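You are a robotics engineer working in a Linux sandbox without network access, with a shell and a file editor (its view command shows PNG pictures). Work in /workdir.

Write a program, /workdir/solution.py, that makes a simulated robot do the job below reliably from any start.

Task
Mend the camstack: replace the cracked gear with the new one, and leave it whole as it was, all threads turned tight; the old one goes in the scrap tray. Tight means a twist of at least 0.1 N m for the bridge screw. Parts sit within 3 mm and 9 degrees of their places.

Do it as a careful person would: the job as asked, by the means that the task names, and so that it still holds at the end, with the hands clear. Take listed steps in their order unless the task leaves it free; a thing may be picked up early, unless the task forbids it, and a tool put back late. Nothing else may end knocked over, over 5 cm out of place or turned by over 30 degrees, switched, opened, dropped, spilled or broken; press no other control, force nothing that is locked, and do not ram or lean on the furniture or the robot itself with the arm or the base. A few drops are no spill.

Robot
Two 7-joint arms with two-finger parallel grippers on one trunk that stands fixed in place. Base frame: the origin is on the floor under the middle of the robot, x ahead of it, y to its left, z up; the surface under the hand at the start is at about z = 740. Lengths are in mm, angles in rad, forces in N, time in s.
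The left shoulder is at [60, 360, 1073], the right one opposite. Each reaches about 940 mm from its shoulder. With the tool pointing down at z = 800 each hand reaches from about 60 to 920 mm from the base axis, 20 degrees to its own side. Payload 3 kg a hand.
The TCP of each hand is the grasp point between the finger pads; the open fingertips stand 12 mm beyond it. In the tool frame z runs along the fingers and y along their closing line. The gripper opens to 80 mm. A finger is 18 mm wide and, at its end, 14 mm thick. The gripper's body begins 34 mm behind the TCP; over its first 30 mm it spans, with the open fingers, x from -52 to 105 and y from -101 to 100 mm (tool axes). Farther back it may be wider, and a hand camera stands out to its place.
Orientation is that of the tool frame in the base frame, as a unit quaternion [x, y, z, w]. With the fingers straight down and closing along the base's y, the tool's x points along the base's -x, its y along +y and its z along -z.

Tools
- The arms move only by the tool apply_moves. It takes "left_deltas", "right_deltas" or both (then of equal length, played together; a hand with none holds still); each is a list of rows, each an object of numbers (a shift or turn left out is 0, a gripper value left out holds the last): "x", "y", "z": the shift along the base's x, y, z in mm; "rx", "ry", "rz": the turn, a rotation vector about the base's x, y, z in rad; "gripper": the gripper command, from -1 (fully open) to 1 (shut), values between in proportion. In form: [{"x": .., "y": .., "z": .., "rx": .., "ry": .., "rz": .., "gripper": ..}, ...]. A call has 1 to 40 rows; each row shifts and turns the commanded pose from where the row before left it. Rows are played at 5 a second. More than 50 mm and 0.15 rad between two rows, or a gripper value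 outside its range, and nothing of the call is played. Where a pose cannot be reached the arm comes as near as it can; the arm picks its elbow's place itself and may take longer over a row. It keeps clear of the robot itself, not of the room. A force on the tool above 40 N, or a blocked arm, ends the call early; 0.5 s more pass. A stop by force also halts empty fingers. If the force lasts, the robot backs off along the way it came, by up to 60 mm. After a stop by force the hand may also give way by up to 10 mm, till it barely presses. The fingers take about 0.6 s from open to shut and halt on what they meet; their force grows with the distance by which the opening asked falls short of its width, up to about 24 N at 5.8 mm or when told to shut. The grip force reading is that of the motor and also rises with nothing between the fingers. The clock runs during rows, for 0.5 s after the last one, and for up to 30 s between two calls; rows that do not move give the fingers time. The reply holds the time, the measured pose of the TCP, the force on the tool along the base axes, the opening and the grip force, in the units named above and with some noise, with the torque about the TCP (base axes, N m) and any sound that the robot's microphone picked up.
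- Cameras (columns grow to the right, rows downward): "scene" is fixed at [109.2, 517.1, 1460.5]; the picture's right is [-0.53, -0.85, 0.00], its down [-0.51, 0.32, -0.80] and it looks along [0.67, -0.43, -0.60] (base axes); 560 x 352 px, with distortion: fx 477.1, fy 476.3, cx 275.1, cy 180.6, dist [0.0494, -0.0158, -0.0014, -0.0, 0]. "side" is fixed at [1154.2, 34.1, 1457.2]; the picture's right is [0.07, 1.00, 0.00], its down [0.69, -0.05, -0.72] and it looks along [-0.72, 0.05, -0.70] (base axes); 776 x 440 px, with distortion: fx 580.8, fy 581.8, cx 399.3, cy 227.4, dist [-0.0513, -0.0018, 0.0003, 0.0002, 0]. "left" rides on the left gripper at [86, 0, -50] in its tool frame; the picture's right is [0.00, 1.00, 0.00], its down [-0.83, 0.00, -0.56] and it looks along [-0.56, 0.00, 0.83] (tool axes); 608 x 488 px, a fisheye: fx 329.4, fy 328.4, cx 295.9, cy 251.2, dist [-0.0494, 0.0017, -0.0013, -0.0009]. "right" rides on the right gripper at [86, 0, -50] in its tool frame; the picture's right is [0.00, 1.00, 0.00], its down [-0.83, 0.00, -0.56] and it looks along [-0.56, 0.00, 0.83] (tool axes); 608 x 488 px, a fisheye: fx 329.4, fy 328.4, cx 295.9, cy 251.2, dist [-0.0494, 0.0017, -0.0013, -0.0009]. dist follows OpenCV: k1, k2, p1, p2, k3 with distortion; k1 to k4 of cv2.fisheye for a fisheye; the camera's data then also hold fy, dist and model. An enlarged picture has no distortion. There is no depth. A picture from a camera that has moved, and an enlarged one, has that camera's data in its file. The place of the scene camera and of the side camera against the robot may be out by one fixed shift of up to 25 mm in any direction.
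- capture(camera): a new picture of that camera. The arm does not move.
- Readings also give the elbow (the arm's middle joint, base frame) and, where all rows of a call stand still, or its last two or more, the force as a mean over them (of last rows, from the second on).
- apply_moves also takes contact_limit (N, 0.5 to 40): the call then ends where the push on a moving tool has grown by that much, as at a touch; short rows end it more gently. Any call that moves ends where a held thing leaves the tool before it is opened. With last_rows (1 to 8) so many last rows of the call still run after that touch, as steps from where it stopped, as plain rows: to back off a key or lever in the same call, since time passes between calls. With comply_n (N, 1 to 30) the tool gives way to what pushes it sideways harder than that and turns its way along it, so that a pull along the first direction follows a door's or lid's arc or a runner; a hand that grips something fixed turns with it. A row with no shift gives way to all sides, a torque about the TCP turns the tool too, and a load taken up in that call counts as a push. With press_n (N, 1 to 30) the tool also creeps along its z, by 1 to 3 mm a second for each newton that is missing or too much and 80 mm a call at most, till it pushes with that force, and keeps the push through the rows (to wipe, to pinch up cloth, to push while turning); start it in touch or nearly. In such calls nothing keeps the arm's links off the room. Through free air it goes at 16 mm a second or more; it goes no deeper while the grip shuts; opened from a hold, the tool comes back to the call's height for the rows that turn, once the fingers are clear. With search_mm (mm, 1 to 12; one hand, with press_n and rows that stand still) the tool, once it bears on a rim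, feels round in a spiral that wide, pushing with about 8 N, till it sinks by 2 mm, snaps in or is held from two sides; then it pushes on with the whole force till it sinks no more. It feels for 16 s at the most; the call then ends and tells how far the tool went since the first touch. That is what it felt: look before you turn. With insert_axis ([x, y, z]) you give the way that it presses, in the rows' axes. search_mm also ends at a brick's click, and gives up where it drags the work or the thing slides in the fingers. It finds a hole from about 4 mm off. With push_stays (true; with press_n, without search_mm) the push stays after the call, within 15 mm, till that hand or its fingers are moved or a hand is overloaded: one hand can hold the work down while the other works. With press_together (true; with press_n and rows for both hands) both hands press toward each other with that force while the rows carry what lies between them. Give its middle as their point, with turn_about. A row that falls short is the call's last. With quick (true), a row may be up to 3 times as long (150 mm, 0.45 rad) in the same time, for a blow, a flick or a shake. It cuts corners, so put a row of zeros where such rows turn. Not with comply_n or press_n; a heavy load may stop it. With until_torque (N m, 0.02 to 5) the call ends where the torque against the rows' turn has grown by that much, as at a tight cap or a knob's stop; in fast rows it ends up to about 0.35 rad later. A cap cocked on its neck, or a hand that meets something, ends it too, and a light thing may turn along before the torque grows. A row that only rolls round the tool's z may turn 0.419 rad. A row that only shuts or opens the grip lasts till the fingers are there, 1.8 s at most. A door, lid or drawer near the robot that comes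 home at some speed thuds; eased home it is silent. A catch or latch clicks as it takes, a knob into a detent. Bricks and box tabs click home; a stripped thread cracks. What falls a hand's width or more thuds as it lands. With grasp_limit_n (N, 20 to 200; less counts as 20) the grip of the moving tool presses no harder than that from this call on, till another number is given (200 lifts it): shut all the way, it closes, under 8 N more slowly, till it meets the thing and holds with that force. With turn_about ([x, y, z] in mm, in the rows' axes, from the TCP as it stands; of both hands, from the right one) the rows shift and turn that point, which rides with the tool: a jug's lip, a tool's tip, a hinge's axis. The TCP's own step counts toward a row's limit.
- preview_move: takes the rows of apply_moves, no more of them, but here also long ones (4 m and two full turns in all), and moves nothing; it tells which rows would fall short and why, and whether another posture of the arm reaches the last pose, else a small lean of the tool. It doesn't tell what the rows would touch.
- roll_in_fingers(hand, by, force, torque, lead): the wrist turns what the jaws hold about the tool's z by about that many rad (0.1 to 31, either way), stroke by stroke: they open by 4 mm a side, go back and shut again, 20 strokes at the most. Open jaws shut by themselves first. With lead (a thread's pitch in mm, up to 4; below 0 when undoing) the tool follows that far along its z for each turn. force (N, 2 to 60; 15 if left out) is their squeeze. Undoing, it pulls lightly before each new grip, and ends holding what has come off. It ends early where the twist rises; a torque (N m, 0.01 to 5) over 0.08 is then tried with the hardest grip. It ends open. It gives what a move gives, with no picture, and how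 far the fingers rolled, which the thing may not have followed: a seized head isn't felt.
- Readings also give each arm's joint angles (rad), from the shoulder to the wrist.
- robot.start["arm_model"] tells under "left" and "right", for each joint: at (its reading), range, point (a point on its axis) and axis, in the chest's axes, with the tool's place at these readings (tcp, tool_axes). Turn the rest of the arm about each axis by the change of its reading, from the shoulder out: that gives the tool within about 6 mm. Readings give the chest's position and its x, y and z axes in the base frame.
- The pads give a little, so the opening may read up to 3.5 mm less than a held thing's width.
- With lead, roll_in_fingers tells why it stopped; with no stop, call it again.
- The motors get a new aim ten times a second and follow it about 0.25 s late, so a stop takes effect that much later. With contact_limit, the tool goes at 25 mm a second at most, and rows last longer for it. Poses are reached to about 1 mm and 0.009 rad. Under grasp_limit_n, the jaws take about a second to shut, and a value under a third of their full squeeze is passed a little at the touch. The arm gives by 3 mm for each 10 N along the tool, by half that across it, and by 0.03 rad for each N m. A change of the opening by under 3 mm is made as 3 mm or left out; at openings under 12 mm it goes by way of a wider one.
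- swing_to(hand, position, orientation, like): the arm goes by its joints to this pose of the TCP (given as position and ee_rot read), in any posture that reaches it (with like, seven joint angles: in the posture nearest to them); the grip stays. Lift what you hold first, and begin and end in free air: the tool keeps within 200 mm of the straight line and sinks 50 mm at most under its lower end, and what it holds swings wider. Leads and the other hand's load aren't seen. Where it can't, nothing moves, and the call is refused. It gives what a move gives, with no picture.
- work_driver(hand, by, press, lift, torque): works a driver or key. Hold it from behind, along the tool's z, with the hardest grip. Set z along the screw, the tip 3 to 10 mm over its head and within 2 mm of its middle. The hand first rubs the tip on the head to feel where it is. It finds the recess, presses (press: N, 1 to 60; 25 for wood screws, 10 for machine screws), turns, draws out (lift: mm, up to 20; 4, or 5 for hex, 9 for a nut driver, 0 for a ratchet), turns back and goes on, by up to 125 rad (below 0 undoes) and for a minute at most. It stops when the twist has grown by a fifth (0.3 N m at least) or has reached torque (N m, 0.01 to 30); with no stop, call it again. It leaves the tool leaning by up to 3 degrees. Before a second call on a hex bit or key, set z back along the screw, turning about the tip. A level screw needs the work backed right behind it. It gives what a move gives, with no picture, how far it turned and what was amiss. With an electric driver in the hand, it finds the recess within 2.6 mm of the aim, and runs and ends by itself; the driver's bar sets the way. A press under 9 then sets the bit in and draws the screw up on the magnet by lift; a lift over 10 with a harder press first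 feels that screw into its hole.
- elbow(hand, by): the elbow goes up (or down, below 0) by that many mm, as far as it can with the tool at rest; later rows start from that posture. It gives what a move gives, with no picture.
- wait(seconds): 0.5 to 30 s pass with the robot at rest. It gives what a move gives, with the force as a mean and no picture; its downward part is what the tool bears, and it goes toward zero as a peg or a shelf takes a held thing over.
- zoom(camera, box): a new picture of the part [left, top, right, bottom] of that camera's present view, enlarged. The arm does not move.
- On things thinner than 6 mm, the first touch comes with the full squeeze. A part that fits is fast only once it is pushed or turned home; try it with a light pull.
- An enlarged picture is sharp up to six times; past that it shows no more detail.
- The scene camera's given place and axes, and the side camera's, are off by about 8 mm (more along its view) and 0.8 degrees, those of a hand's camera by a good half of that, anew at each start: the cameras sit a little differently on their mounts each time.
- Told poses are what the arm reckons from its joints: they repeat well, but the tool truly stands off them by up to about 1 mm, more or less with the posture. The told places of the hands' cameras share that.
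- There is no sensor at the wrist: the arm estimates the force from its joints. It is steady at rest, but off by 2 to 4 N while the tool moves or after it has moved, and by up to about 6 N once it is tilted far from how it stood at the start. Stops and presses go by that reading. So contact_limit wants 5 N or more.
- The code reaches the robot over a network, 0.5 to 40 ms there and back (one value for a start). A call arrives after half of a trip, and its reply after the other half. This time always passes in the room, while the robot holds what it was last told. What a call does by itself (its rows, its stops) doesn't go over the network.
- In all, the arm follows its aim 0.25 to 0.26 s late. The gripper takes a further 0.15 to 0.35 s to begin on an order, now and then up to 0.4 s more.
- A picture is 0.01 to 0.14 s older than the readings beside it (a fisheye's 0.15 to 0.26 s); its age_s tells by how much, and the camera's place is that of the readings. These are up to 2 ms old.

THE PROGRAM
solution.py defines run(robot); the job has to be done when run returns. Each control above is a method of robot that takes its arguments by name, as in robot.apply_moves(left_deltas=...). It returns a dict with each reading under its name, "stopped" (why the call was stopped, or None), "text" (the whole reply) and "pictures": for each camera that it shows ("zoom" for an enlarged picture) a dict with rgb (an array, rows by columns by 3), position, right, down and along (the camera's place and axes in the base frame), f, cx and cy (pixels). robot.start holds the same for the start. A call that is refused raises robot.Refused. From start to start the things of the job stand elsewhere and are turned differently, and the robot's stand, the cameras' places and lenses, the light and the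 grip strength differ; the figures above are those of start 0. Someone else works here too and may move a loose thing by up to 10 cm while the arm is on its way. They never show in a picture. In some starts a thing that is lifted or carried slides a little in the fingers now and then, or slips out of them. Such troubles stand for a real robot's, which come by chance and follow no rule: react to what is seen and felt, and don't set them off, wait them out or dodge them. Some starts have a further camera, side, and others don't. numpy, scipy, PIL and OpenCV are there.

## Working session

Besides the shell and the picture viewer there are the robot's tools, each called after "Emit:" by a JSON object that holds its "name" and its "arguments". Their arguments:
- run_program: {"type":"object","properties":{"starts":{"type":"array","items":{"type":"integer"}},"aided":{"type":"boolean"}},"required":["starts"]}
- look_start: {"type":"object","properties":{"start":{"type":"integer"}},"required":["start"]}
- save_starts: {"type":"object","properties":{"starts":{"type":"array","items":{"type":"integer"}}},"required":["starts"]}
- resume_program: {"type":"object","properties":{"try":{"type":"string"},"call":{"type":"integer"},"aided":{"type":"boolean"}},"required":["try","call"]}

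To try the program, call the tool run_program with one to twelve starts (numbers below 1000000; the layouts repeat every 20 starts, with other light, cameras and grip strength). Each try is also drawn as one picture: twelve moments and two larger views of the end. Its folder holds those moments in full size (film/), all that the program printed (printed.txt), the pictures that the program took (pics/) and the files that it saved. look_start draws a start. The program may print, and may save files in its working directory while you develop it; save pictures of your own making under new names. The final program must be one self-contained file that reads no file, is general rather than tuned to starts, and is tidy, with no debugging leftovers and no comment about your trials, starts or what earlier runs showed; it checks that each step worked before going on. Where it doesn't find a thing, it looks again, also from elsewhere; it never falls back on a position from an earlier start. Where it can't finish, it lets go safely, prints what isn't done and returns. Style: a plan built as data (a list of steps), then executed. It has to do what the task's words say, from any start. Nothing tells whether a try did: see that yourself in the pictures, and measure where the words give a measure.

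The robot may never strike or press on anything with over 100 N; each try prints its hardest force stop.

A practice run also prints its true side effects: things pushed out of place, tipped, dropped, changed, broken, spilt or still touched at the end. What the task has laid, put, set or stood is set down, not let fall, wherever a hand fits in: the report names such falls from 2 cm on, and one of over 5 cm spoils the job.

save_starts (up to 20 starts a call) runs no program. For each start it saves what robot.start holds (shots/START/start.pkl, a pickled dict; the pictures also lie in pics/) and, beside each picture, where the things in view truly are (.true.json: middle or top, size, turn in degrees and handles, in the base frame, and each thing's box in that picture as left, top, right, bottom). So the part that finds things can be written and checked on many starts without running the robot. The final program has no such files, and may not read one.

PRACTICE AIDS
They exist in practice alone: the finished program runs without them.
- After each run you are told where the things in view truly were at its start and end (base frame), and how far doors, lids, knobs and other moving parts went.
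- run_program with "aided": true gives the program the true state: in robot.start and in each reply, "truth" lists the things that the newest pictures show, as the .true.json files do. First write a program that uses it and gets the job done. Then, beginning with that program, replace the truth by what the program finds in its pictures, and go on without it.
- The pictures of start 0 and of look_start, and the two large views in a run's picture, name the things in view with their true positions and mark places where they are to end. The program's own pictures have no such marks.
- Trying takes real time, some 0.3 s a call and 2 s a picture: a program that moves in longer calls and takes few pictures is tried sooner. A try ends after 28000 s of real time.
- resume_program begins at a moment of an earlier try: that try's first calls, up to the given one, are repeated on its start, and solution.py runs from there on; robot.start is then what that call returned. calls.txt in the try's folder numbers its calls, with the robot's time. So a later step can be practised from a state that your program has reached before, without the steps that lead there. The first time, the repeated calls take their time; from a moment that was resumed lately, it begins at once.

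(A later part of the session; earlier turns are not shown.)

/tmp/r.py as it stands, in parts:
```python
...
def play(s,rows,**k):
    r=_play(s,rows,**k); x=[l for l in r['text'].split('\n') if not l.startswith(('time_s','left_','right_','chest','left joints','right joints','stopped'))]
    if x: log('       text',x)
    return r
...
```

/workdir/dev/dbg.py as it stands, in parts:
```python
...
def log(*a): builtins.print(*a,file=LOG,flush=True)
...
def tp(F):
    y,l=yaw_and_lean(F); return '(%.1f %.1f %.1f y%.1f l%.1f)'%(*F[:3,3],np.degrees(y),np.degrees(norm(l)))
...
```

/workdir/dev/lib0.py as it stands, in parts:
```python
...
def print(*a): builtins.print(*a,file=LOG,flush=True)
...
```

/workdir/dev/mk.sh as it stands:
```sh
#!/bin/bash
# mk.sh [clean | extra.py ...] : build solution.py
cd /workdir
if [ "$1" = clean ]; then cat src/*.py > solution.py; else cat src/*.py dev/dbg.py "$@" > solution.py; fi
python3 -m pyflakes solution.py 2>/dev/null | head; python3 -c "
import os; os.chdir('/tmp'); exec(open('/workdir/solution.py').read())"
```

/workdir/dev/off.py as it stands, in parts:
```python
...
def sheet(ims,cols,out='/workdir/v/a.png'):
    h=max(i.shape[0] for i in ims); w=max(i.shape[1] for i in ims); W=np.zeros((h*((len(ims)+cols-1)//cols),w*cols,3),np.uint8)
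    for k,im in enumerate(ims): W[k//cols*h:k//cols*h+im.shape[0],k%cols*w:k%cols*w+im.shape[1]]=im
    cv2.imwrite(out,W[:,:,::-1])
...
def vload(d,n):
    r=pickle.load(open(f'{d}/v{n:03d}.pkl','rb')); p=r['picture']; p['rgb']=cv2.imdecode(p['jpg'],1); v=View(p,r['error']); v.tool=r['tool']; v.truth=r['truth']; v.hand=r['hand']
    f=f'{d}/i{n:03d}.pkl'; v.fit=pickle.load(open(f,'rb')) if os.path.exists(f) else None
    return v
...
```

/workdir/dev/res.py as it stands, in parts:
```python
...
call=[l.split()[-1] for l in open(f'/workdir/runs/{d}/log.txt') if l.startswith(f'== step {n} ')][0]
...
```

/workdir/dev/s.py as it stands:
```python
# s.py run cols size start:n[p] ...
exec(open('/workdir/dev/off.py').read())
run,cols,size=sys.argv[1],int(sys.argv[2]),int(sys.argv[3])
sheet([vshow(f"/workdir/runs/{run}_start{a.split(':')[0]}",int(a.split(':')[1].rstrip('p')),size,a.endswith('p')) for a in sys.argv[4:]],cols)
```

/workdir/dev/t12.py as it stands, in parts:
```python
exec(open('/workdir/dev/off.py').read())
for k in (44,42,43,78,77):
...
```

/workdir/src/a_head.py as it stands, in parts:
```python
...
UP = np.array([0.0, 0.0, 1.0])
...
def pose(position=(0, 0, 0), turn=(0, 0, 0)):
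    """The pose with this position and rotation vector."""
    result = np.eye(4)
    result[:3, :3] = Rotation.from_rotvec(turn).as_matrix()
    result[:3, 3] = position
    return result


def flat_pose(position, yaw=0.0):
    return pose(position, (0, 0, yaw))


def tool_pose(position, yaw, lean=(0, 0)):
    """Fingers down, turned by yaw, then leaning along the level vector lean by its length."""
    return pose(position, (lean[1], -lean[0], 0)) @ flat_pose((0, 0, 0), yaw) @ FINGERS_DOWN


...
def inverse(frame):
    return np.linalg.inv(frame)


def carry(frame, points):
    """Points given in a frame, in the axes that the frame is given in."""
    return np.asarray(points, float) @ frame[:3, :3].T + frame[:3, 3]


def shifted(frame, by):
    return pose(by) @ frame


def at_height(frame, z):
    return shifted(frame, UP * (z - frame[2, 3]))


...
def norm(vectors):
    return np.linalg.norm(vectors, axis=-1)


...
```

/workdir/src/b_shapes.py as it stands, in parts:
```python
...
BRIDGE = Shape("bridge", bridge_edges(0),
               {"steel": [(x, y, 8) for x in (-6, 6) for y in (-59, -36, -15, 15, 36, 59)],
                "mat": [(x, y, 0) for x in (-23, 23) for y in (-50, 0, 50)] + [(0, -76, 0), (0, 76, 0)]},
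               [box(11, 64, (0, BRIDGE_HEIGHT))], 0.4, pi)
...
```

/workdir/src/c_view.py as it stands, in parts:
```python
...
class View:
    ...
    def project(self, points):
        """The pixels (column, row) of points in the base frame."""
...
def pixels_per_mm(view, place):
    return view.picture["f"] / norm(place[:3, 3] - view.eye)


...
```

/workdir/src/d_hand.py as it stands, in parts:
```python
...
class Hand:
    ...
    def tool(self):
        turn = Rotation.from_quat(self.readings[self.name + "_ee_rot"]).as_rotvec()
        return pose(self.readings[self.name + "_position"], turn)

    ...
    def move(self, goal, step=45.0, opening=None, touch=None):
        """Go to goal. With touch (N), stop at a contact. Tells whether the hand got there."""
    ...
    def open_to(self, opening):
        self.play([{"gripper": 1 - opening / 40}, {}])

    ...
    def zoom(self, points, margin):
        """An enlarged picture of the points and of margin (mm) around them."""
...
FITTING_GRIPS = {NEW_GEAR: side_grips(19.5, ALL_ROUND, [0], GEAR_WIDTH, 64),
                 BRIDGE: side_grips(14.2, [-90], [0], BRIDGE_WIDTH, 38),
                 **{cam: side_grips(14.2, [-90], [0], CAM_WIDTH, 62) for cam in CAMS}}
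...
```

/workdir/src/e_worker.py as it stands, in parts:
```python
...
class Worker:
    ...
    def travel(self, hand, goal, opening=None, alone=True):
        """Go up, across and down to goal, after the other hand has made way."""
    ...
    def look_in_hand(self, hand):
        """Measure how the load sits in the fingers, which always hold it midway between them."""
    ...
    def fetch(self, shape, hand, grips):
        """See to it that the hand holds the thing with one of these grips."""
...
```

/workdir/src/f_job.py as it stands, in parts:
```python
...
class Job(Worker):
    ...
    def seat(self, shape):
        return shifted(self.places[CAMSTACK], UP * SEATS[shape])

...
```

```bash
cd /workdir; cut -c1-220 runs/025_start2/log.txt
```

```text
== step 20 put on the bridge t 890.1 call 324
   pick left bridge (580.5 180.4 754.3 y-90.1 l0.0)
       text ['stops so far: 1, the hardest at 40 N']
      #325 l mv (580.5 180.4 867.7 y-90.1 l0.0) err [0.3 0.3 0.6] 0.3 w 44.8 F [3.2, 0.5, 0.0] 
       text ['stops so far: 1, the hardest at 40 N']
      #326 l mv (580.5 180.4 844.3 y-90.1 l0.0) err [-0.1  0.  -0.2] 0.5 w 44.8 F [0.4, -0.1, -0.8] 
    v001 l inspect bridge 0.84 OK (580.3 180.7 740.1 y-0.1) moved [-0.2  0.3  0. ] [ 0.  0. -0.] T[580.0, 181.0, 744.0] y-90 t0
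       text ['stops so far: 1, the hardest at 40 N']
      #328 l mv (580.3 180.7 799.3 y-90.1 l0.0) err [ 0.3 -0.5 -0.5] 0.3 w 37.8 F [1.2, 1.3, 0.6] 
       text ['stops so far: 1, the hardest at 40 N']
      #329 l mv (580.3 180.7 754.3 y-90.1 l0.0) err [0.6 0.  0.3] 0.3 w 37.8 F [2.3, 1.4, 0.0] 
       text ['stops so far: 1, the hardest at 40 N']
   picked w 21.3
       text ['stops so far: 1, the hardest at 40 N']
      #331 l mv (580.7 181.0 869.8 y-89.8 l0.1) err [-0.2  0.1 -0.6] 0.2 w 21.3 F [1.5, 1.4, -0.2] 
       text ['stops so far: 1, the hardest at 40 N']
      #332 l mv (730.5 50.3 869.8 y-89.9 l0.1) err [-0.9 -0.1  0.3] 0.0 w 21.3 F [1.5, 1.4, -0.1] 
       text ['stops so far: 1, the hardest at 40 N']
      #333 l mv (730.5 50.3 854.8 y-89.9 l0.1) err [ 0.9 -0.8 -0.4] 0.0 w 21.3 F [2.5, 1.3, -1.1] 
    v002 l inspect bridge 0.87 OK (731.7 49.5 840.0 y-0.0) moved [0.7 0.3 0.3] [0.  0.2 0. ] T[731.0, 50.0, 844.0] y-90 t0 in tool [-0.   0.3 14.4]
       text ['stops so far: 1, the hardest at 40 N']
      #335 l mv (730.1 50.1 854.5 y-89.9 l0.2) err [-0.3  0.9  0.4] 0.3 w 21.3 F [1.2, -0.4, -1.1] 
       text ['stops so far: 1, the hardest at 40 N']
      #336 l mv (729.8 51.0 836.5 y-90.2 l0.1) err [ 0.4 -1.   1.1] 0.1 w 21.3 F [1.0, 0.5, 1.8] 
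before opening [('bridge', [730.0, 51.0, 827.0], 0, -90.0), (' screw', [730.0, 102.0, 831.0], 0, -113.0), (' screw', [730.0, -2.0, 831.0], 0, -169.0)]
       text ['stops so far: 1, the hardest at 40 N']
       text ['stops so far: 1, the hardest at 40 N']
      #339 l mv (729.8 50.4 926.6 y-90.2 l0.2) err [-0.1  0.5  0.3] 0.0 w 28.3 F [1.4, 0.9, -0.2] 
    v003 l inspect bridge 0.84 OK (730.6 49.3 823.1 y-0.3) moved [ 0.5 -0.7  0. ] [ 0.   0.  -0.2] T[730.0, 51.0, 827.0] y-90 t0
[('bridge', [730.0, 51.0, 827.0], 0, -90.0), (' screw', [730.0, 102.0, 831.0], 0, -113.0), (' screw', [730.0, -2.0, 831.0], 0, -169.0)]
```

```bash
cd /workdir; cat > dev/x1.py <<'E'
def screws(job):
    job.left.call('capture',camera='left')
    return [(t['centre'],t['tilt']) if t['name']=='bridge screw' else (t['centre'],t['yaw']) for t in DBG['T'] if t['name'] in('bridge screw','bearing bridge')]
def body(robot,job):
    h=job.left; job.fetch(BRIDGE,h,FITTING_GRIPS[BRIDGE]); seat=flat_pose((730,50,823))
    above=at_height(seat,840); job.travel(h,above@inverse(h.held)); job.look_in_hand(h)
    rng=np.random.default_rng(1)
    for i in range(45):
        d=rng.uniform(-1,1,3)*(1,1,0.012)
        s=seat@flat_pose((d[0],d[1],0),d[2])
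        h.move(at_height(s,835)@inverse(h.held)); a=screws(job)
        h.move(at_height(h.tool,(s@inverse(h.held))[2,3]-1),step=3,touch=6); b=screws(job)
        log('X',i,(d*(1,1,57)).round(1),'z%.1f'%h.tool[2,3],h.readings['left_ft_force'],a,'=>',b, (h.readings['stopped'] or '')[30:70])
        if sum(abs(x[0][2]-831)<3 for x in b[1:])<1: break
        h.move(shifted(h.tool,UP*14),step=6)
E
python3 dev/res.py 024_start2 20 dev/x1.py > /tmp/r.py && dev/mk.sh /tmp/r.py
```

```text
resume 024_start2 call 324
```

Emit:
{"name": "resume_program", "arguments": {"try": "024_start2", "call": 324, "aided": true}}

```text
start 2: the program ran to its end; ended at 953 s after 74 calls; force stops 0; side effects: cs bridge is still touched; cs driver is still touched; picture: runs/026_start2/film.png
truly, at the start (base frame, mm): new gear middle [631.0, -13.0, 747.0], turned 80.0 degrees; red zigzag cam middle [730.0, 50.0, 783.0], turned -90.0 degrees; yellow scallop cam middle [730.0, 50.0, 794.0], turned -90.0 degrees; green blind hem cam middle [730.0, 50.0, 805.0], turned -90.0 degrees; blue wave cam middle [730.0, 50.0, 816.0], turned -90.0 degrees; bearing bridge middle [730.0, 50.0, 827.0], turned -90.0 degrees; bridge screw middle [730.0, 102.0, 826.0], turned -90.0 degrees; bridge screw middle [730.0, -2.0, 826.0], turned -90.0 degrees; cracked gear middle [730.0, 50.0, 771.0], turned -90.0 degrees; scrap top [627.0, -205.0, 744.0], turned 0.0 degrees; scrap tray middle [627.0, -205.0, 754.0], turned 0.0 degrees; screw block middle [720.0, 370.0, 745.0], turned 0.0 degrees; cross screwdriver middle [794.0, -227.0, 755.0], turned 120.0 degrees
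truly, at the end (base frame, mm): new gear middle [730.0, 50.0, 771.0], turned 90.0 degrees; red zigzag cam middle [730.0, 50.0, 784.0], turned -91.0 degrees; yellow scallop cam middle [730.0, 51.0, 795.0], turned -90.0 degrees; green blind hem cam middle [730.0, 51.0, 806.0], turned -90.0 degrees; blue wave cam middle [730.0, 51.0, 817.0], turned -90.0 degrees; bearing bridge middle [729.0, 50.0, 827.0], turned -90.0 degrees; bridge screw middle [573.0, 169.0, 744.0], turned 92.0 degrees; bridge screw middle [709.0, -126.0, 744.0], turned -59.0 degrees; cracked gear middle [599.0, 319.0, 747.0], turned -90.0 degrees; scrap top [627.0, -205.0, 744.0], turned 0.0 degrees; cross screwdriver middle [464.0, -412.0, 1060.0], turned 39.0 degrees; leaflet middle [972.0, 164.0, 873.0], turned -107.0 degrees; scrap tray middle [627.0, -205.0, 754.0], turned 0.0 degrees; screw block middle [720.0, 370.0, 745.0], turned 0.0 degrees
```

```bash
cd /workdir; grep '^X' runs/026_start2/log.txt | sed 's/\.0//g' | cut -c1-260
```

```text
X 0 [ 0.   0.9 -0.5] z837.5 [2.8, -1.9, 2.7] [([730, 52, 839], -90), ([730, 103, 839], 0), ([730, -1, 839], 0)] => [([730, 51, 827], -90), ([730, 102, 831], 0), ([730, -2, 831], 0)] 
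X 1 [ 0.9 -0.4 -0.1] z837.5 [-0.9, 1.1, 1.1] [([731, 50, 838], -90), ([731, 102, 837], 1), ([732, -2, 838], 1)] => [([730, 50, 827], -90), ([730, 102, 831], 0), ([730, -2, 831], 0)] 
X 2 [ 0.7 -0.2  0.1] z838.1 [0.4, 0.5, 4.9] [([730, 50, 838], -90), ([730, 102, 838], 0), ([730, -2, 837], 0)] => [([730, 50, 827], -90), ([730, 102, 831], 0), ([730, -2, 831], 0)] 
X 3 [-0.9  0.5  0.1] z838.1 [0.6, -2.4, 3.5] [([730, 51, 838], -90), ([730, 103, 837], 1), ([730, -1, 838], 1)] => [([730, 51, 827], -90), ([730, 102, 831], 0), ([730, -2, 831], 0)] 
X 4 [-0.3  0.6 -0.3] z838.2 [1.8, 1.6, 3.3] [([730, 51, 838], -90), ([730, 102, 838], 0), ([730, -2, 837], 0)] => [([730, 51, 827], -91), ([730, 102, 831], 0), ([730, -2, 831], 0)] 
X 5 [-0.1 -0.7 -0.1] z838.3 [2.5, 1.5, -0.1] [([730, 50, 838], -91), ([730, 101, 838], 0), ([731, -3, 837], 0)] => [([730, 50, 827], -91), ([730, 102, 831], 0), ([730, -2, 831], 0)] 
X 6 [-0.6 -0.5  0.3] z838.2 [1.2, 0.3, 0.3] [([730, 51, 838], -90), ([730, 102, 838], 0), ([730, -2, 837], 0)] => [([730, 50, 827], -90), ([730, 102, 831], 0), ([730, -2, 831], 0)] 
X 7 [-0.4 -0.   0.7] z838.4 [1.2, 0.1, 5.4] [([730, 50, 837], -90), ([730, 102, 838], 1), ([731, -2, 836], 1)] => [([730, 50, 827], -90), ([730, 102, 831], 0), ([730, -2, 831], 0)] 
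X 8 [0.9 0.4 0.1] z844.4 [-0.2, 1.2, -4.4] [([731, 51, 838], -90), ([732, 103, 837], 0), ([731, -1, 837], 0)] => [([730, 50, 833], -89), ([730, 102, 831], 0), ([732, -2, 834], 2)] 
X 9 [-0.4 -0.7  0.6] z838.5 [0.3, 1.3, 4.1] [([729, 50, 838], -89), ([728, 101, 835], 2), ([731, -3, 839], 2)] => [([730, 50, 827], -89), ([730, 102, 831], 0), ([730, -2, 831], 0)] 
X 10 [ 0.  -0.8  0.2] z840.8 [1.3, 0.6, -1.1] [([730, 50, 838], -90), ([731, 102, 838], 0), ([730, -2, 838], 0)] => [([730, 50, 829], -90), ([573, 170, 744], 76), ([730, -2, 831], 0)] 
X 11 [0.6 0.2 0.6] z839.5 [0.8, 0.5, 0.8] [([730, 51, 835], -90), ([573, 169, 744], 77), ([730, -2, 831], 0)] => [([730, 50, 827], -90), ([573, 169, 744], 77), ([730, -2, 831], 0)] 
X 12 [-0.9  0.1 -0.1] z839.3 [2.6, 2.1, 0.1] [([729, 50, 836], -90), ([573, 169, 744], 77), ([702, -115, 750], 75)] => [([729, 50, 827], -90), ([573, 169, 744], 77), ([709, -126, 744], 77)] 
```

```bash
cd /workdir; ls runs/ | head -30 | tr '\n' ' '; ls runs/015_start0 runs/015_start0/pics runs/017_start0 runs/017_start0/pics | tr '\n' ' ' | cut -c1-3000; cat dev/off.py dev/mont.py
```

```text
002_start0 003_start0 004_start0 005_start0 006_start0 007_start0 008_start0 008_start3 008_start4 009_start6 010_start0 011_start4 012_start4 013_start4 014_start0 015_start0 016_start0 017_start0 018_start10 019_start4 020_start0 021_start10 021_start11 021_start13 021_start15 021_start16 021_start21 021_start23 021_start26 021_start34 runs/015_start0: blue_g.pkl blue_g.png blue_h.pkl blue_h.png blue_on.pkl blue_on.png blue_top.pkl blue_top.png calls.txt film film.png gear_side.pkl gear_side.png gear_top.pkl gear_top.png green_g.pkl green_g.png green_h.pkl green_h.png green_on.pkl green_on.png green_top.pkl green_top.png log.txt pics printed.txt red_g.pkl red_g.png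 red_h.pkl red_h.png red_on.pkl red_on.png red_top.pkl red_top.png solution.py yellow_g.pkl yellow_g.png yellow_h.pkl yellow_h.png yellow_on.pkl yellow_on.png yellow_top.pkl yellow_top.png  runs/015_start0/pics: 128_zoom.json 128_zoom.png 131_zoom.json 131_zoom.png 135_zoom.json 135_zoom.png 137_zoom.json 137_zoom.png 144_zoom.json 144_zoom.png 148_zoom.json 148_zoom.png 152_zoom.json 152_zoom.png 154_zoom.json 154_zoom.png 161_zoom.json 161_zoom.png 165_zoom.json 165_zoom.png 169_zoom.json 169_zoom.png 171_zoom.json 171_zoom.png 178_zoom.json 178_zoom.png 182_zoom.json 182_zoom.png 188_zoom.json 188_zoom.png 190_zoom.json 190_zoom.png 197_zoom.json 197_zoom.png 202_zoom.json 202_zoom.png 204_zoom.json 204_zoom.png  runs/017_start0: blue.pkl blue.png calls.txt film film.png green.pkl green.png log.txt n0.pkl n0.png n1.pkl n1.png n2.pkl n2.png n3.pkl n3.png pics printed.txt red.pkl red.png s152.pkl s152.png s48.pkl s48.png solution.py yellow.pkl yellow.png  runs/017_start0/pics: 224_left.json 224_left.png 229_zoom.json 229_zoom.png 235_zoom.json 235_zoom.png 237_zoom.json 237_zoom.png 240_zoom.json 240_zoom.png 249_zoom.json 249_zoom.png 252_left.json 252_left.png 260_zoom.json 260_zoom.png 263_left.json 263_left.png 272_zoom.json 272_zoom.png 275_left.json 275_left.png 283_zoom.json 283_zoom.png 286_left.json 286_left.png 297_left.json 297_left.png 305_zoom.json 305_zoom.png 309_left.json 309_left.png 311_left.json 311_left.png 313_left.json 313_left.png 322_zoom.json 322_zoom.png 326_left.json 326_left.png 329_left.json 329_left.png 331_left.json 331_left.png 
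# offline helpers: load the program's sources and saved pictures
import glob,pickle,sys,os
for f in sorted(glob.glob('/workdir/src/*.py')): exec(compile(open(f).read(),f,'exec'),globals())
np.set_printoptions(precision=2,suppress=True,linewidth=200)
RUNS=sorted(glob.glob('/workdir/runs/021_*'))
def load(f,err=np.eye(4)):
    p,r=pickle.load(open(f if f.endswith('.pkl') else f+'.pkl','rb')); v=View(p,err); v.readings=r; return v
def truth(d): return pickle.load(open(d+'/truth.pkl','rb'))
def ortho(v,c,half,cell):
    g=np.arange(-half,half+1e-6,cell); P=np.stack(np.broadcast_arrays(c[0]+g[None,:],c[1]-g[:,None],c[2]),-1)
    return cv2.remap(v.rgb,v.project(P).astype(np.float32),None,cv2.INTER_LINEAR)
def sheet(ims,cols,out='/workdir/v/a.png'):
    h=max(i.shape[0] for i in ims); w=max(i.shape[1] for i in ims); W=np.zeros((h*((len(ims)+cols-1)//cols),w*cols,3),np.uint8)
    for k,im in enumerate(ims): W[k//cols*h:k//cols*h+im.shape[0],k%cols*w:k%cols*w+im.shape[1]]=im
    cv2.imwrite(out,W[:,:,::-1])
def overlay(v,shape,place,size=None,col=(255,255,0),im=None):
    im=(255*(v.rgb/255.)**0.75).astype(np.uint8) if im is None else im; _,px,_=outline(v,shape,place)
    for p in px: cv2.circle(im,(int(p[0]*16),int(p[1]*16)),16,col,-1,cv2.LINE_AA,4)
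    return cv2.resize(im,(size,size*im.shape[0]//im.shape[1]),interpolation=cv2.INTER_AREA) if size else im
def mat_of(v): return np.median(sample(logarithm(v.rgb),v.project(grid(np.arange(500,800,6),np.arange(-300,300,6),740))).reshape(-1,3),0)
NAMES={'camstack':'bearing bridge','screwdriver':'cross screwdriver'}
def true_pose(T,shape):
    t=T[NAMES.get(shape.name,shape.name)]; y=radians(t['yaw']+(90 if shape.name in('camstack','leaflet') else 0))
    F=flat_pose([*t['centre'][:2],740],y)@shape.lying
    return F@pose((-96.5,0,0)) if shape.name=='leaflet' else F
def err(F,G,shape): return np.r_[(F-G)[:3,3],np.degrees(wrap(yaw_of(F)-yaw_of(G),shape.period))]
CAM=(5,5,5,.012,.012,.012)
def calib(views,shape,guess):
    # each view on its own first, then the camera's shift from these, then everything
    P=[refine([v],shape,search(v,shape,guess,22,0.08))[0] for v in views]
    A=np.vstack([np.c_[np.eye(2),-v.camera[:2,:3]] for v in views]); b=np.concatenate([p[:2,3]-guess[:2,3] for p in P])
    x=np.linalg.lstsq(np.vstack([A,np.c_[np.zeros((3,2)),0.1*np.eye(3)]]),np.r_[b,0,0,0],rcond=None)[0]
    g=flat_pose(guess[:3,3]+[x[0],x[1],0],np.mean([yaw_of(p) for p in P])); e=pose(x[2:])
    for reach in (10,3):
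        g,ch=refine([v.moved(e) for v in views],shape,g,FLAT,CAM,reach); e=e@ch
    return g,e
SHAPES={x.name:x for x in (*CAMS,NEW_GEAR,OLD_GEAR,CAMSTACK,BRIDGE,DRIVER,DRIVER_TIP,TRAY,BLOCK,LEAFLET)}
def vload(d,n):
    r=pickle.load(open(f'{d}/v{n:03d}.pkl','rb')); p=r['picture']; p['rgb']=cv2.imdecode(p['jpg'],1); v=View(p,r['error']); v.tool=r['tool']; v.truth=r['truth']; v.hand=r['hand']
    f=f'{d}/i{n:03d}.pkl'; v.fit=pickle.load(open(f,'rb')) if os.path.exists(f) else None
    return v
def vshow(d,n,size=400,plain=False):
    v=vload(d,n); im=(255*(v.rgb/255.)**0.75).astype(np.uint8)
    if v.fit and not plain: im=overlay(v,SHAPES[v.fit['shape']],v.fit['place'],im=im)
    im=cv2.resize(im,(size,size*im.shape[0]//im.shape[1]),interpolation=cv2.INTER_AREA); cv2.putText(im,f"{d.split('start')[-1]}:{n}",(3,14),0,0.5,(0,255,255),1); return im
import sys,cv2,numpy as np
# usage: mont.py out cols size files...
out,cols,size=sys.argv[1],int(sys.argv[2]),int(sys.argv[3]); fs=sys.argv[4:]
ims=[]
for f in fs:
    im=cv2.imread(f); k=size/max(im.shape[:2]); im=cv2.resize(im,None,fx=k,fy=k,interpolation=cv2.INTER_AREA if k<1 else cv2.INTER_CUBIC)
    im=(255*(im/255.)**0.75).astype(np.uint8)
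    cv2.putText(im,f.split('/')[-1][:-4],(3,14),0,0.5,(0,255,255),1); ims.append(im)
h=max(i.shape[0] for i in ims); w=max(i.shape[1] for i in ims)
W=np.zeros((h*((len(ims)+cols-1)//cols),w*cols,3),np.uint8)
for k,im in enumerate(ims): W[k//cols*h:k//cols*h+im.shape[0],k%cols*w:k%cols*w+im.shape[1]]=im
cv2.imwrite(out,W)
```

```bash
cd /workdir; grep -E "== step [5-9] |come off" runs/024_start12/log.txt | cut -c1-200; grep -E "calibration|inspect screw block" runs/024_start*/log.txt | grep -v "^--" | awk '{print}' | cut -c1-200 | grep block; python3 dev/s.py 024 4 380 12:$(grep "inspect screw block" runs/024_start12/log.txt | head -1 | sed 's/.*v0*\([0-9]*\) l.*/\1/') 1:$(grep "inspect screw block" runs/024_start1/log.txt | head -1 | sed 's/.*v0*\([0-9]*\) l.*/\1/') 8:81 8:85 8:89 8:93 8:88 8:96
```

```text
== step 5 loosen the left screw t 63.8 call 32
== step 6 loosen the right screw t 168.4 call 63
== step 7 unscrew the left screw t 214.0 call 76
  #103 roll_in_fingers {'hand': 'left', 'by': -31, 'force': 25, 'lead': -1.0} t 387.8 (729.7 101.8 852.6 y95.3 l0.6) w 9.7 | it has come off its thread and is still held | ['fingers rolled: -12.217', 
== step 8 unscrew the right screw t 392.1 call 106
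  #124 roll_in_fingers {'hand': 'left', 'by': -31, 'force': 25, 'lead': -1.0} t 536.6 (729.4 -2.4 855.1 y77.4 l0.4) w 9.2 | it has come off its thread and is still held | ['fingers rolled: -12.043', '
== step 9 take off the bridge t 540.9 call 127
runs/024_start0/log.txt:    v014 l inspect screw block 0.69 OK (665.8 419.1 740.0 y0.2) moved [0.8 4.1 0. ] [0.  0.  0.2] T[670.0, 420.0, 745.0] y0 t0
runs/024_start1/log.txt:    v012 l inspect screw block 0.95 OK (721.5 321.1 740.1 y0.1) moved [6.5 1.1 0. ] [0.  0.  0.1] T[720.0, 320.0, 745.0] y0 t0
runs/024_start10/log.txt:    v014 l inspect screw block 0.93 OK (769.9 371.2 740.0 y0.2) moved [4.9 1.2 0. ] [0.  0.  0.2] T[770.0, 370.0, 745.0] y0 t0
runs/024_start11/log.txt:    v012 l inspect screw block 0.91 OK (669.5 419.2 739.9 y-0.2) moved [-0.5  4.2  0. ] [ 0.   0.  -0.2] T[670.0, 420.0, 745.0] y0 t0
runs/024_start12/log.txt:    v012 l inspect screw block 0.67 OK (715.3 369.5 739.8 y0.1) moved [0.3 4.5 0. ] [0.  0.  0.1] T[720.0, 370.0, 745.0] y0 t0
runs/024_start13/log.txt:    v012 l inspect screw block 0.90 OK (721.0 369.0 740.2 y-0.2) moved [1. 4. 0.] [ 0.   0.  -0.2] T[720.0, 370.0, 745.0] y0 t0
runs/024_start15/log.txt:    v012 l inspect screw block 0.93 OK (721.7 420.3 739.5 y-0.1) moved [1.7 0.3 0. ] [ 0.   0.  -0.1] T[720.0, 420.0, 745.0] y0 t0
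runs/024_start16/log.txt:    v012 l inspect screw block 0.71 OK (663.9 420.7 740.4 y0.3) moved [-1.1  0.7  0. ] [0.  0.  0.3] T[670.0, 420.0, 745.0] y0 t0
runs/024_start2/log.txt:    v012 l inspect screw block 0.91 OK (720.1 369.6 740.1 y-0.2) moved [5.1 4.6 0. ] [ 0.   0.  -0.2] T[720.0, 370.0, 745.0] y0 t0
runs/024_start3/log.txt:    v012 l inspect screw block 0.65 OK (666.1 368.7 740.1 y0.3) moved [1.1 3.7 0. ] [0.  0.  0.3] T[670.0, 370.0, 745.0] y0 t0
runs/024_start5/log.txt:    v012 l inspect screw block 0.75 OK (664.5 420.7 739.9 y0.1) moved [-0.5  0.7  0. ] [0.  0.  0.1] T[670.0, 420.0, 745.0] y0 t0
runs/024_start8/log.txt:    v012 l inspect screw block 0.90 OK (769.4 420.0 739.7 y0.1) moved [4.4 5.  0. ] [0.  0.  0.1] T[770.0, 420.0, 745.0] y0 t0
```

View /workdir/v/a.png

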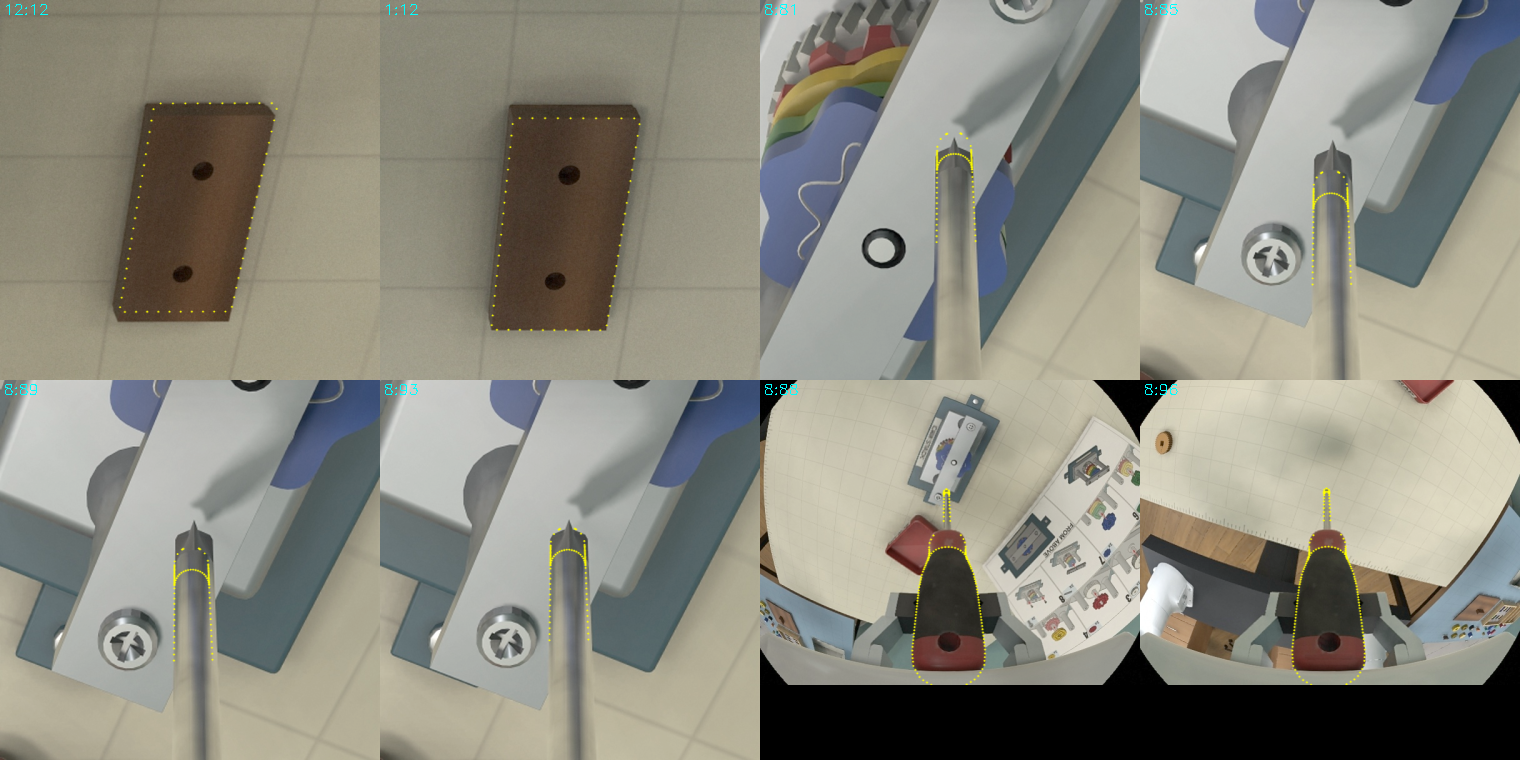

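```bash
cd /workdir; cat > dev/t14.py <<'E'
exec(open('/workdir/dev/off.py').read())
L=[]
for d in sorted(glob.glob('/workdir/runs/02[34]_start*')):
    for l in open(d+'/log.txt'):
        if 'inspect tip' in l: L.append((d,int(l.split()[0][1:])))
print(len(L))
ims=[]
for d,n in L[::4][:18]:
    v=vload(d,n); c=v.project(carry(v.fit['place'],(97,0,0))); s=pixels_per_mm(v,v.fit['place']@pose((100,0,0)))
    h=int(8*s); im=cv2.getRectSubPix(v.rgb,(2*h,2*h),tuple(map(float,c))); im=cv2.resize(im,(250,250),interpolation=cv2.INTER_CUBIC)
    cv2.putText(im,f"{d.split('start')[-1]}:{n} {s:.0f}",(3,14),0,0.5,(0,255,255),1); ims.append(im)
sheet(ims,6)
E
python3 dev/t14.py
```

```text
66
```

View /workdir/v/a.png

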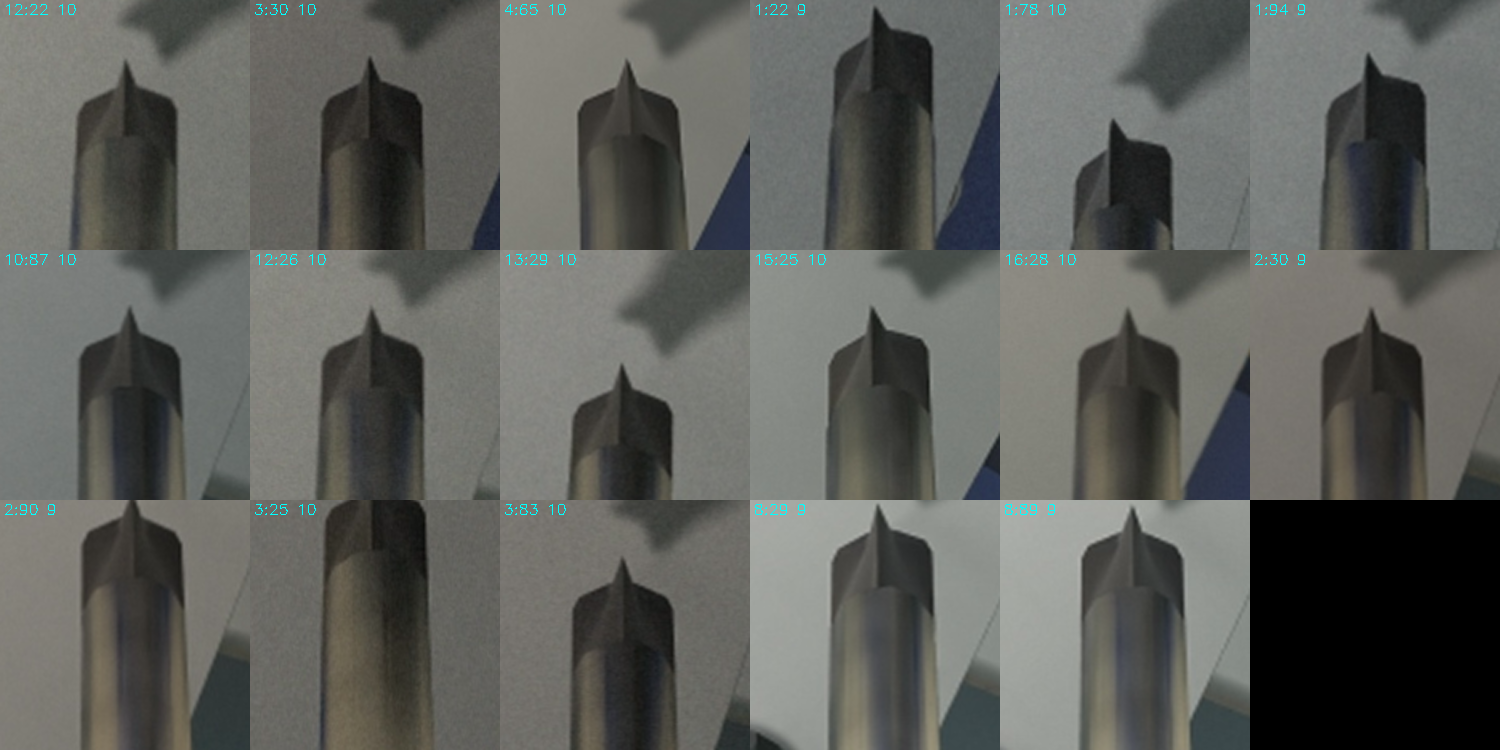

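```bash
cd /workdir; cat > dev/x2.py <<'E'
def screws(job):
    return [(t['centre'],t['tilt'],t['yaw']) for t in DBG['T'] if t['name'] in('bridge screw','screw block')]
def exact(h,goal):
    for _ in range(4):
        h.move(goal)
        if norm((h.tool-goal)[:2,3])<0.25: break
def body(robot,job):
    h=job.left
    def look(tag,pt=None,m=14):
        h.zoom(np.array([carry(h.tool,(0,0,16)) if pt is None else pt]),m); log('X',tag,'v',DBG['n'],tp(h.tool),h.width,screws(job))
    look('off')
    h.move(shifted(h.tool,UP*30),step=6); look('lifted')
    q=h.readings['left_joint angles'][6]+pi/4; h.play([{'rz':-q/8}]*8+[{}]); look('unwound')
    T=lambda x,y,z: tool_pose((x,y,z),-pi/4)
    h.move(T(720,370,890)); h.move(T(720,370,800)); look('over block',(720,370,751),50)
    h.move(T(720,370,785)); h.move(T(720,370,765),step=1.5,touch=5); look('felt'); z0=h.tool[2,3]
    h.move(shifted(h.tool,UP*4)); exact(h,T(700,370,z0+3)); look('above hole')
    for dx,dy in [(0,0),(0.7,0),(-0.7,0),(0,0.7),(0,-0.7),(1.4,0),(-1.4,0),(0,1.4),(0,-1.4)]:
        exact(h,T(700+dx,370+dy,z0+2)); a=h.tool[:3,3]
        h.move(shifted(h.tool,UP*-9),step=1.5,touch=5); log('X try',dx,dy,a,h.tool[:3,3],'sank %.1f'%(z0-h.tool[2,3]),h.readings['left_ft_force'])
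        if z0-h.tool[2,3]<3:
            h.play([{}]*10,press_n=5,search_mm=3); log('X  searched',h.tool[:3,3],'sank %.1f'%(z0-h.tool[2,3]),h.readings['stopped'])
        look('in'); h.move(at_height(h.tool,z0+3),step=4)
    exact(h,T(700,370,z0+2)); h.move(shifted(h.tool,UP*-16),step=1.5,touch=5); look('deep')
    h.open_to(20); h.move(shifted(h.tool,UP*40),step=10); look('left',(700,370,755)); h.move(shifted(h.tool,UP*50)); look('left',(720,370,755),50)
E
python3 dev/res.py 024_start12 7 dev/x2.py > /tmp/r.py && dev/mk.sh /tmp/r.py
```

```text
resume 024_start12 call 76
```

Emit:
{"name": "resume_program", "arguments": {"try": "024_start12", "call": 103, "aided": true}}

```text
start 12: the program ran to its end; ended at 461 s after 75 calls; force stops 0; side effects: cs driver is still touched; picture: runs/027_start12/film.png
truly, at the start (base frame, mm): new gear middle [537.0, 26.0, 747.0], turned -105.0 degrees; red zigzag cam middle [730.0, 50.0, 783.0], turned -90.0 degrees; yellow scallop cam middle [730.0, 50.0, 794.0], turned -90.0 degrees; green blind hem cam middle [730.0, 50.0, 805.0], turned -90.0 degrees; blue wave cam middle [730.0, 50.0, 816.0], turned -90.0 degrees; bearing bridge middle [730.0, 50.0, 827.0], turned -90.0 degrees; bridge screw middle [730.0, 102.0, 826.0], turned -90.0 degrees; bridge screw middle [730.0, -2.0, 826.0], turned -90.0 degrees; cracked gear middle [730.0, 50.0, 771.0], turned -90.0 degrees; scrap top [634.0, -139.0, 744.0], turned -171.0 degrees; scrap tray middle [634.0, -139.0, 754.0], turned -171.0 degrees; cross screwdriver middle [749.0, -214.0, 755.0], turned 95.0 degrees; screw block middle [720.0, 370.0, 745.0], turned 0.0 degrees
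truly, at the end (base frame, mm): new gear middle [537.0, 26.0, 747.0], turned -105.0 degrees; red zigzag cam middle [730.0, 50.0, 783.0], turned -90.0 degrees; yellow scallop cam middle [730.0, 50.0, 794.0], turned -90.0 degrees; green blind hem cam middle [730.0, 50.0, 805.0], turned -90.0 degrees; blue wave cam middle [730.0, 50.0, 816.0], turned -90.0 degrees; bearing bridge middle [730.0, 50.0, 827.0], turned -90.0 degrees; bridge screw middle [700.0, 370.0, 751.0], turned 67.0 degrees; bridge screw middle [730.0, -2.0, 827.0], turned 76.0 degrees; cracked gear middle [730.0, 50.0, 771.0], turned -90.0 degrees; scrap top [634.0, -139.0, 744.0], turned -171.0 degrees; cross screwdriver middle [468.0, -412.0, 1062.0], turned 39.0 degrees; screw block middle [721.0, 370.0, 745.0], turned 0.0 degrees; scrap tray middle [634.0, -139.0, 754.0], turned -171.0 degrees
```

```bash
cd /workdir; grep '^X' runs/027_start12/log.txt | sed 's/\.0,/,/g' | cut -c1-260
```

```text
X off v 1 (729.6 101.7 852.8 y95.3 l0.6) 9.7 [([730, 103, 837.0], 1, -152.0), ([730, -2, 827.0], 0, 76.0), ([720, 370, 745.0], 0, 0.0)]
X lifted v 2 (729.7 101.8 882.9 y95.3 l0.6) 9.5 [([730, 103, 868.0], 1, -152.0), ([730, -2, 827.0], 0, 76.0), ([720, 370, 745.0], 0, 0.0)]
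X unwound v 3 (729.7 101.9 882.5 y-58.0 l0.7) 9.5 [([730, 102, 867.0], 0, 55.0), ([730, -2, 827.0], 0, 76.0), ([720, 370, 745.0], 0, 0.0)]
X over block v 4 (720.0 370.0 799.9 y-45.0 l0.2) 9.5 [([721, 370, 785.0], 1, 68.0), ([730, -2, 827.0], 0, 76.0), ([720, 370, 745.0], 0, 0.0)]
X felt v 5 (720.9 369.7 775.3 y-45.0 l0.2) 9.5 [([721, 370, 760.0], 0, 68.0), ([730, -2, 827.0], 0, 76.0), ([720, 370, 745.0], 0, 0.0)]
X above hole v 6 (699.8 369.3 778.4 y-44.6 l0.3) 9.5 [([700, 370, 763.0], 1, 68.0), ([730, -2, 827.0], 0, 76.0), ([720, 370, 745.0], 0, 0.0)]
X try 0 0 [699.7 370.1 777.7] [699.5 370.2 768.2] sank 7.1 [-0.4, -0.7, 0.2]
X in v 7 (699.5 370.2 768.2 y-45.0 l0.3) 9.5 [([700, 371, 753.0], 1, 68.0), ([730, -2, 827.0], 0, 76.0), ([720, 370, 745.0], 0, 0.0)]
X try 0.7 0 [700.5 369.9 777.1] [700.4 369.7 768.4] sank 6.9 [-0.3, -0.1, -0.1]
X in v 8 (700.4 369.7 768.4 y-45.0 l0.3) 9.5 [([701, 370, 753.0], 1, 68.0), ([730, -2, 827.0], 0, 76.0), ([720, 370, 745.0], 0, 0.0)]
X try -0.7 0 [699.5 369.9 776.6] [699.2 369.7 767.9] sank 7.4 [0.2, -0.3, 0.3]
X in v 9 (699.2 369.7 767.9 y-45.1 l0.3) 9.5 [([700, 370, 752.0], 0, 68.0), ([730, -2, 827.0], 0, 76.0), ([720, 370, 745.0], 0, 0.0)]
X try 0 0.7 [699.9 370.6 777.3] [700.  371.  768.7] sank 6.6 [-0.3, 0, 0.0]
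X in v 10 (700.0 371.0 768.7 y-44.6 l0.3) 9.5 [([701, 371, 753.0], 1, 68.0), ([730, -2, 827.0], 0, 76.0), ([720, 370, 745.0], 0, 0.0)]
X try 0 -0.7 [700.2 370.  776.8] [700.1 369.8 768.7] sank 6.6 [0.1, 1, 0.2]
X in v 11 (700.1 369.8 768.7 y-45.0 l0.3) 9.5 [([701, 370, 753.0], 1, 68.0), ([730, -2, 827.0], 0, 76.0), ([720, 370, 745.0], 0, 0.0)]
X try 1.4 0 [701.5 369.9 777.6] [701.2 369.6 769.2] sank 6.1 [-0.7, 1, 0.4]
X in v 12 (701.2 369.6 769.2 y-45.0 l0.5) 9.5 [([702, 370, 753.0], 0, 68.0), ([730, -2, 827.0], 0, 76.0), ([721, 370, 745.0], 0, 0.0)]
X try -1.4 0 [698.9 370.5 776.3] [699.2 370.2 767.7] sank 7.6 [-0.3, 1.4, 1.1]
X in v 13 (699.2 370.2 767.7 y-45.2 l0.3) 9.5 [([700, 371, 752.0], 1, 68.0), ([730, -2, 827.0], 0, 76.0), ([720, 370, 745.0], 0, 0.0)]
X try 0 1.4 [699.8 371.5 777.3] [699.9 371.4 768.2] sank 7.1 [0.3, 0, 0.7]
X in v 14 (699.9 371.4 768.2 y-45.0 l0.3) 9.5 [([700, 372, 753.0], 0, 67.0), ([730, -2, 827.0], 0, 76.0), ([720, 370, 745.0], 0, 0.0)]
X try 0 -1.4 [700.1 368.6 777.3] [700.2 368.5 768.2] sank 7.1 [-0.3, -0.4, -0.6]
X in v 15 (700.2 368.5 768.2 y-44.6 l0.3) 9.5 [([701, 369, 753.0], 1, 68.0), ([730, -2, 827.0], 0, 76.0), ([720, 370, 745.0], 0, 0.0)]
X deep v 16 (699.7 369.7 767.0 y-45.2 l0.3) 9.5 [([700, 370, 751.0], 0, 67.0), ([730, -2, 827.0], 0, 76.0), ([721, 370, 745.0], 0, 0.0)]
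X left v 17 (699.5 370.1 806.9 y-45.2 l0.3) 20.5 [([700, 370, 751.0], 0, 67.0), ([730, -2, 827.0], 0, 76.0), ([721, 370, 745.0], 0, 0.0)]
X left v 18 (699.6 370.0 857.3 y-45.2 l0.3) 20.5 [([700, 370, 751.0], 0, 67.0), ([730, -2, 827.0], 0, 76.0), ([721, 370, 745.0], 0, 0.0)]
```

```bash
cd /workdir; python3 dev/s.py 027 4 380 12:1p 12:3p 12:5p 12:6p 12:7p 12:16p 12:17p 12:18p
```

```text
(no output)
```

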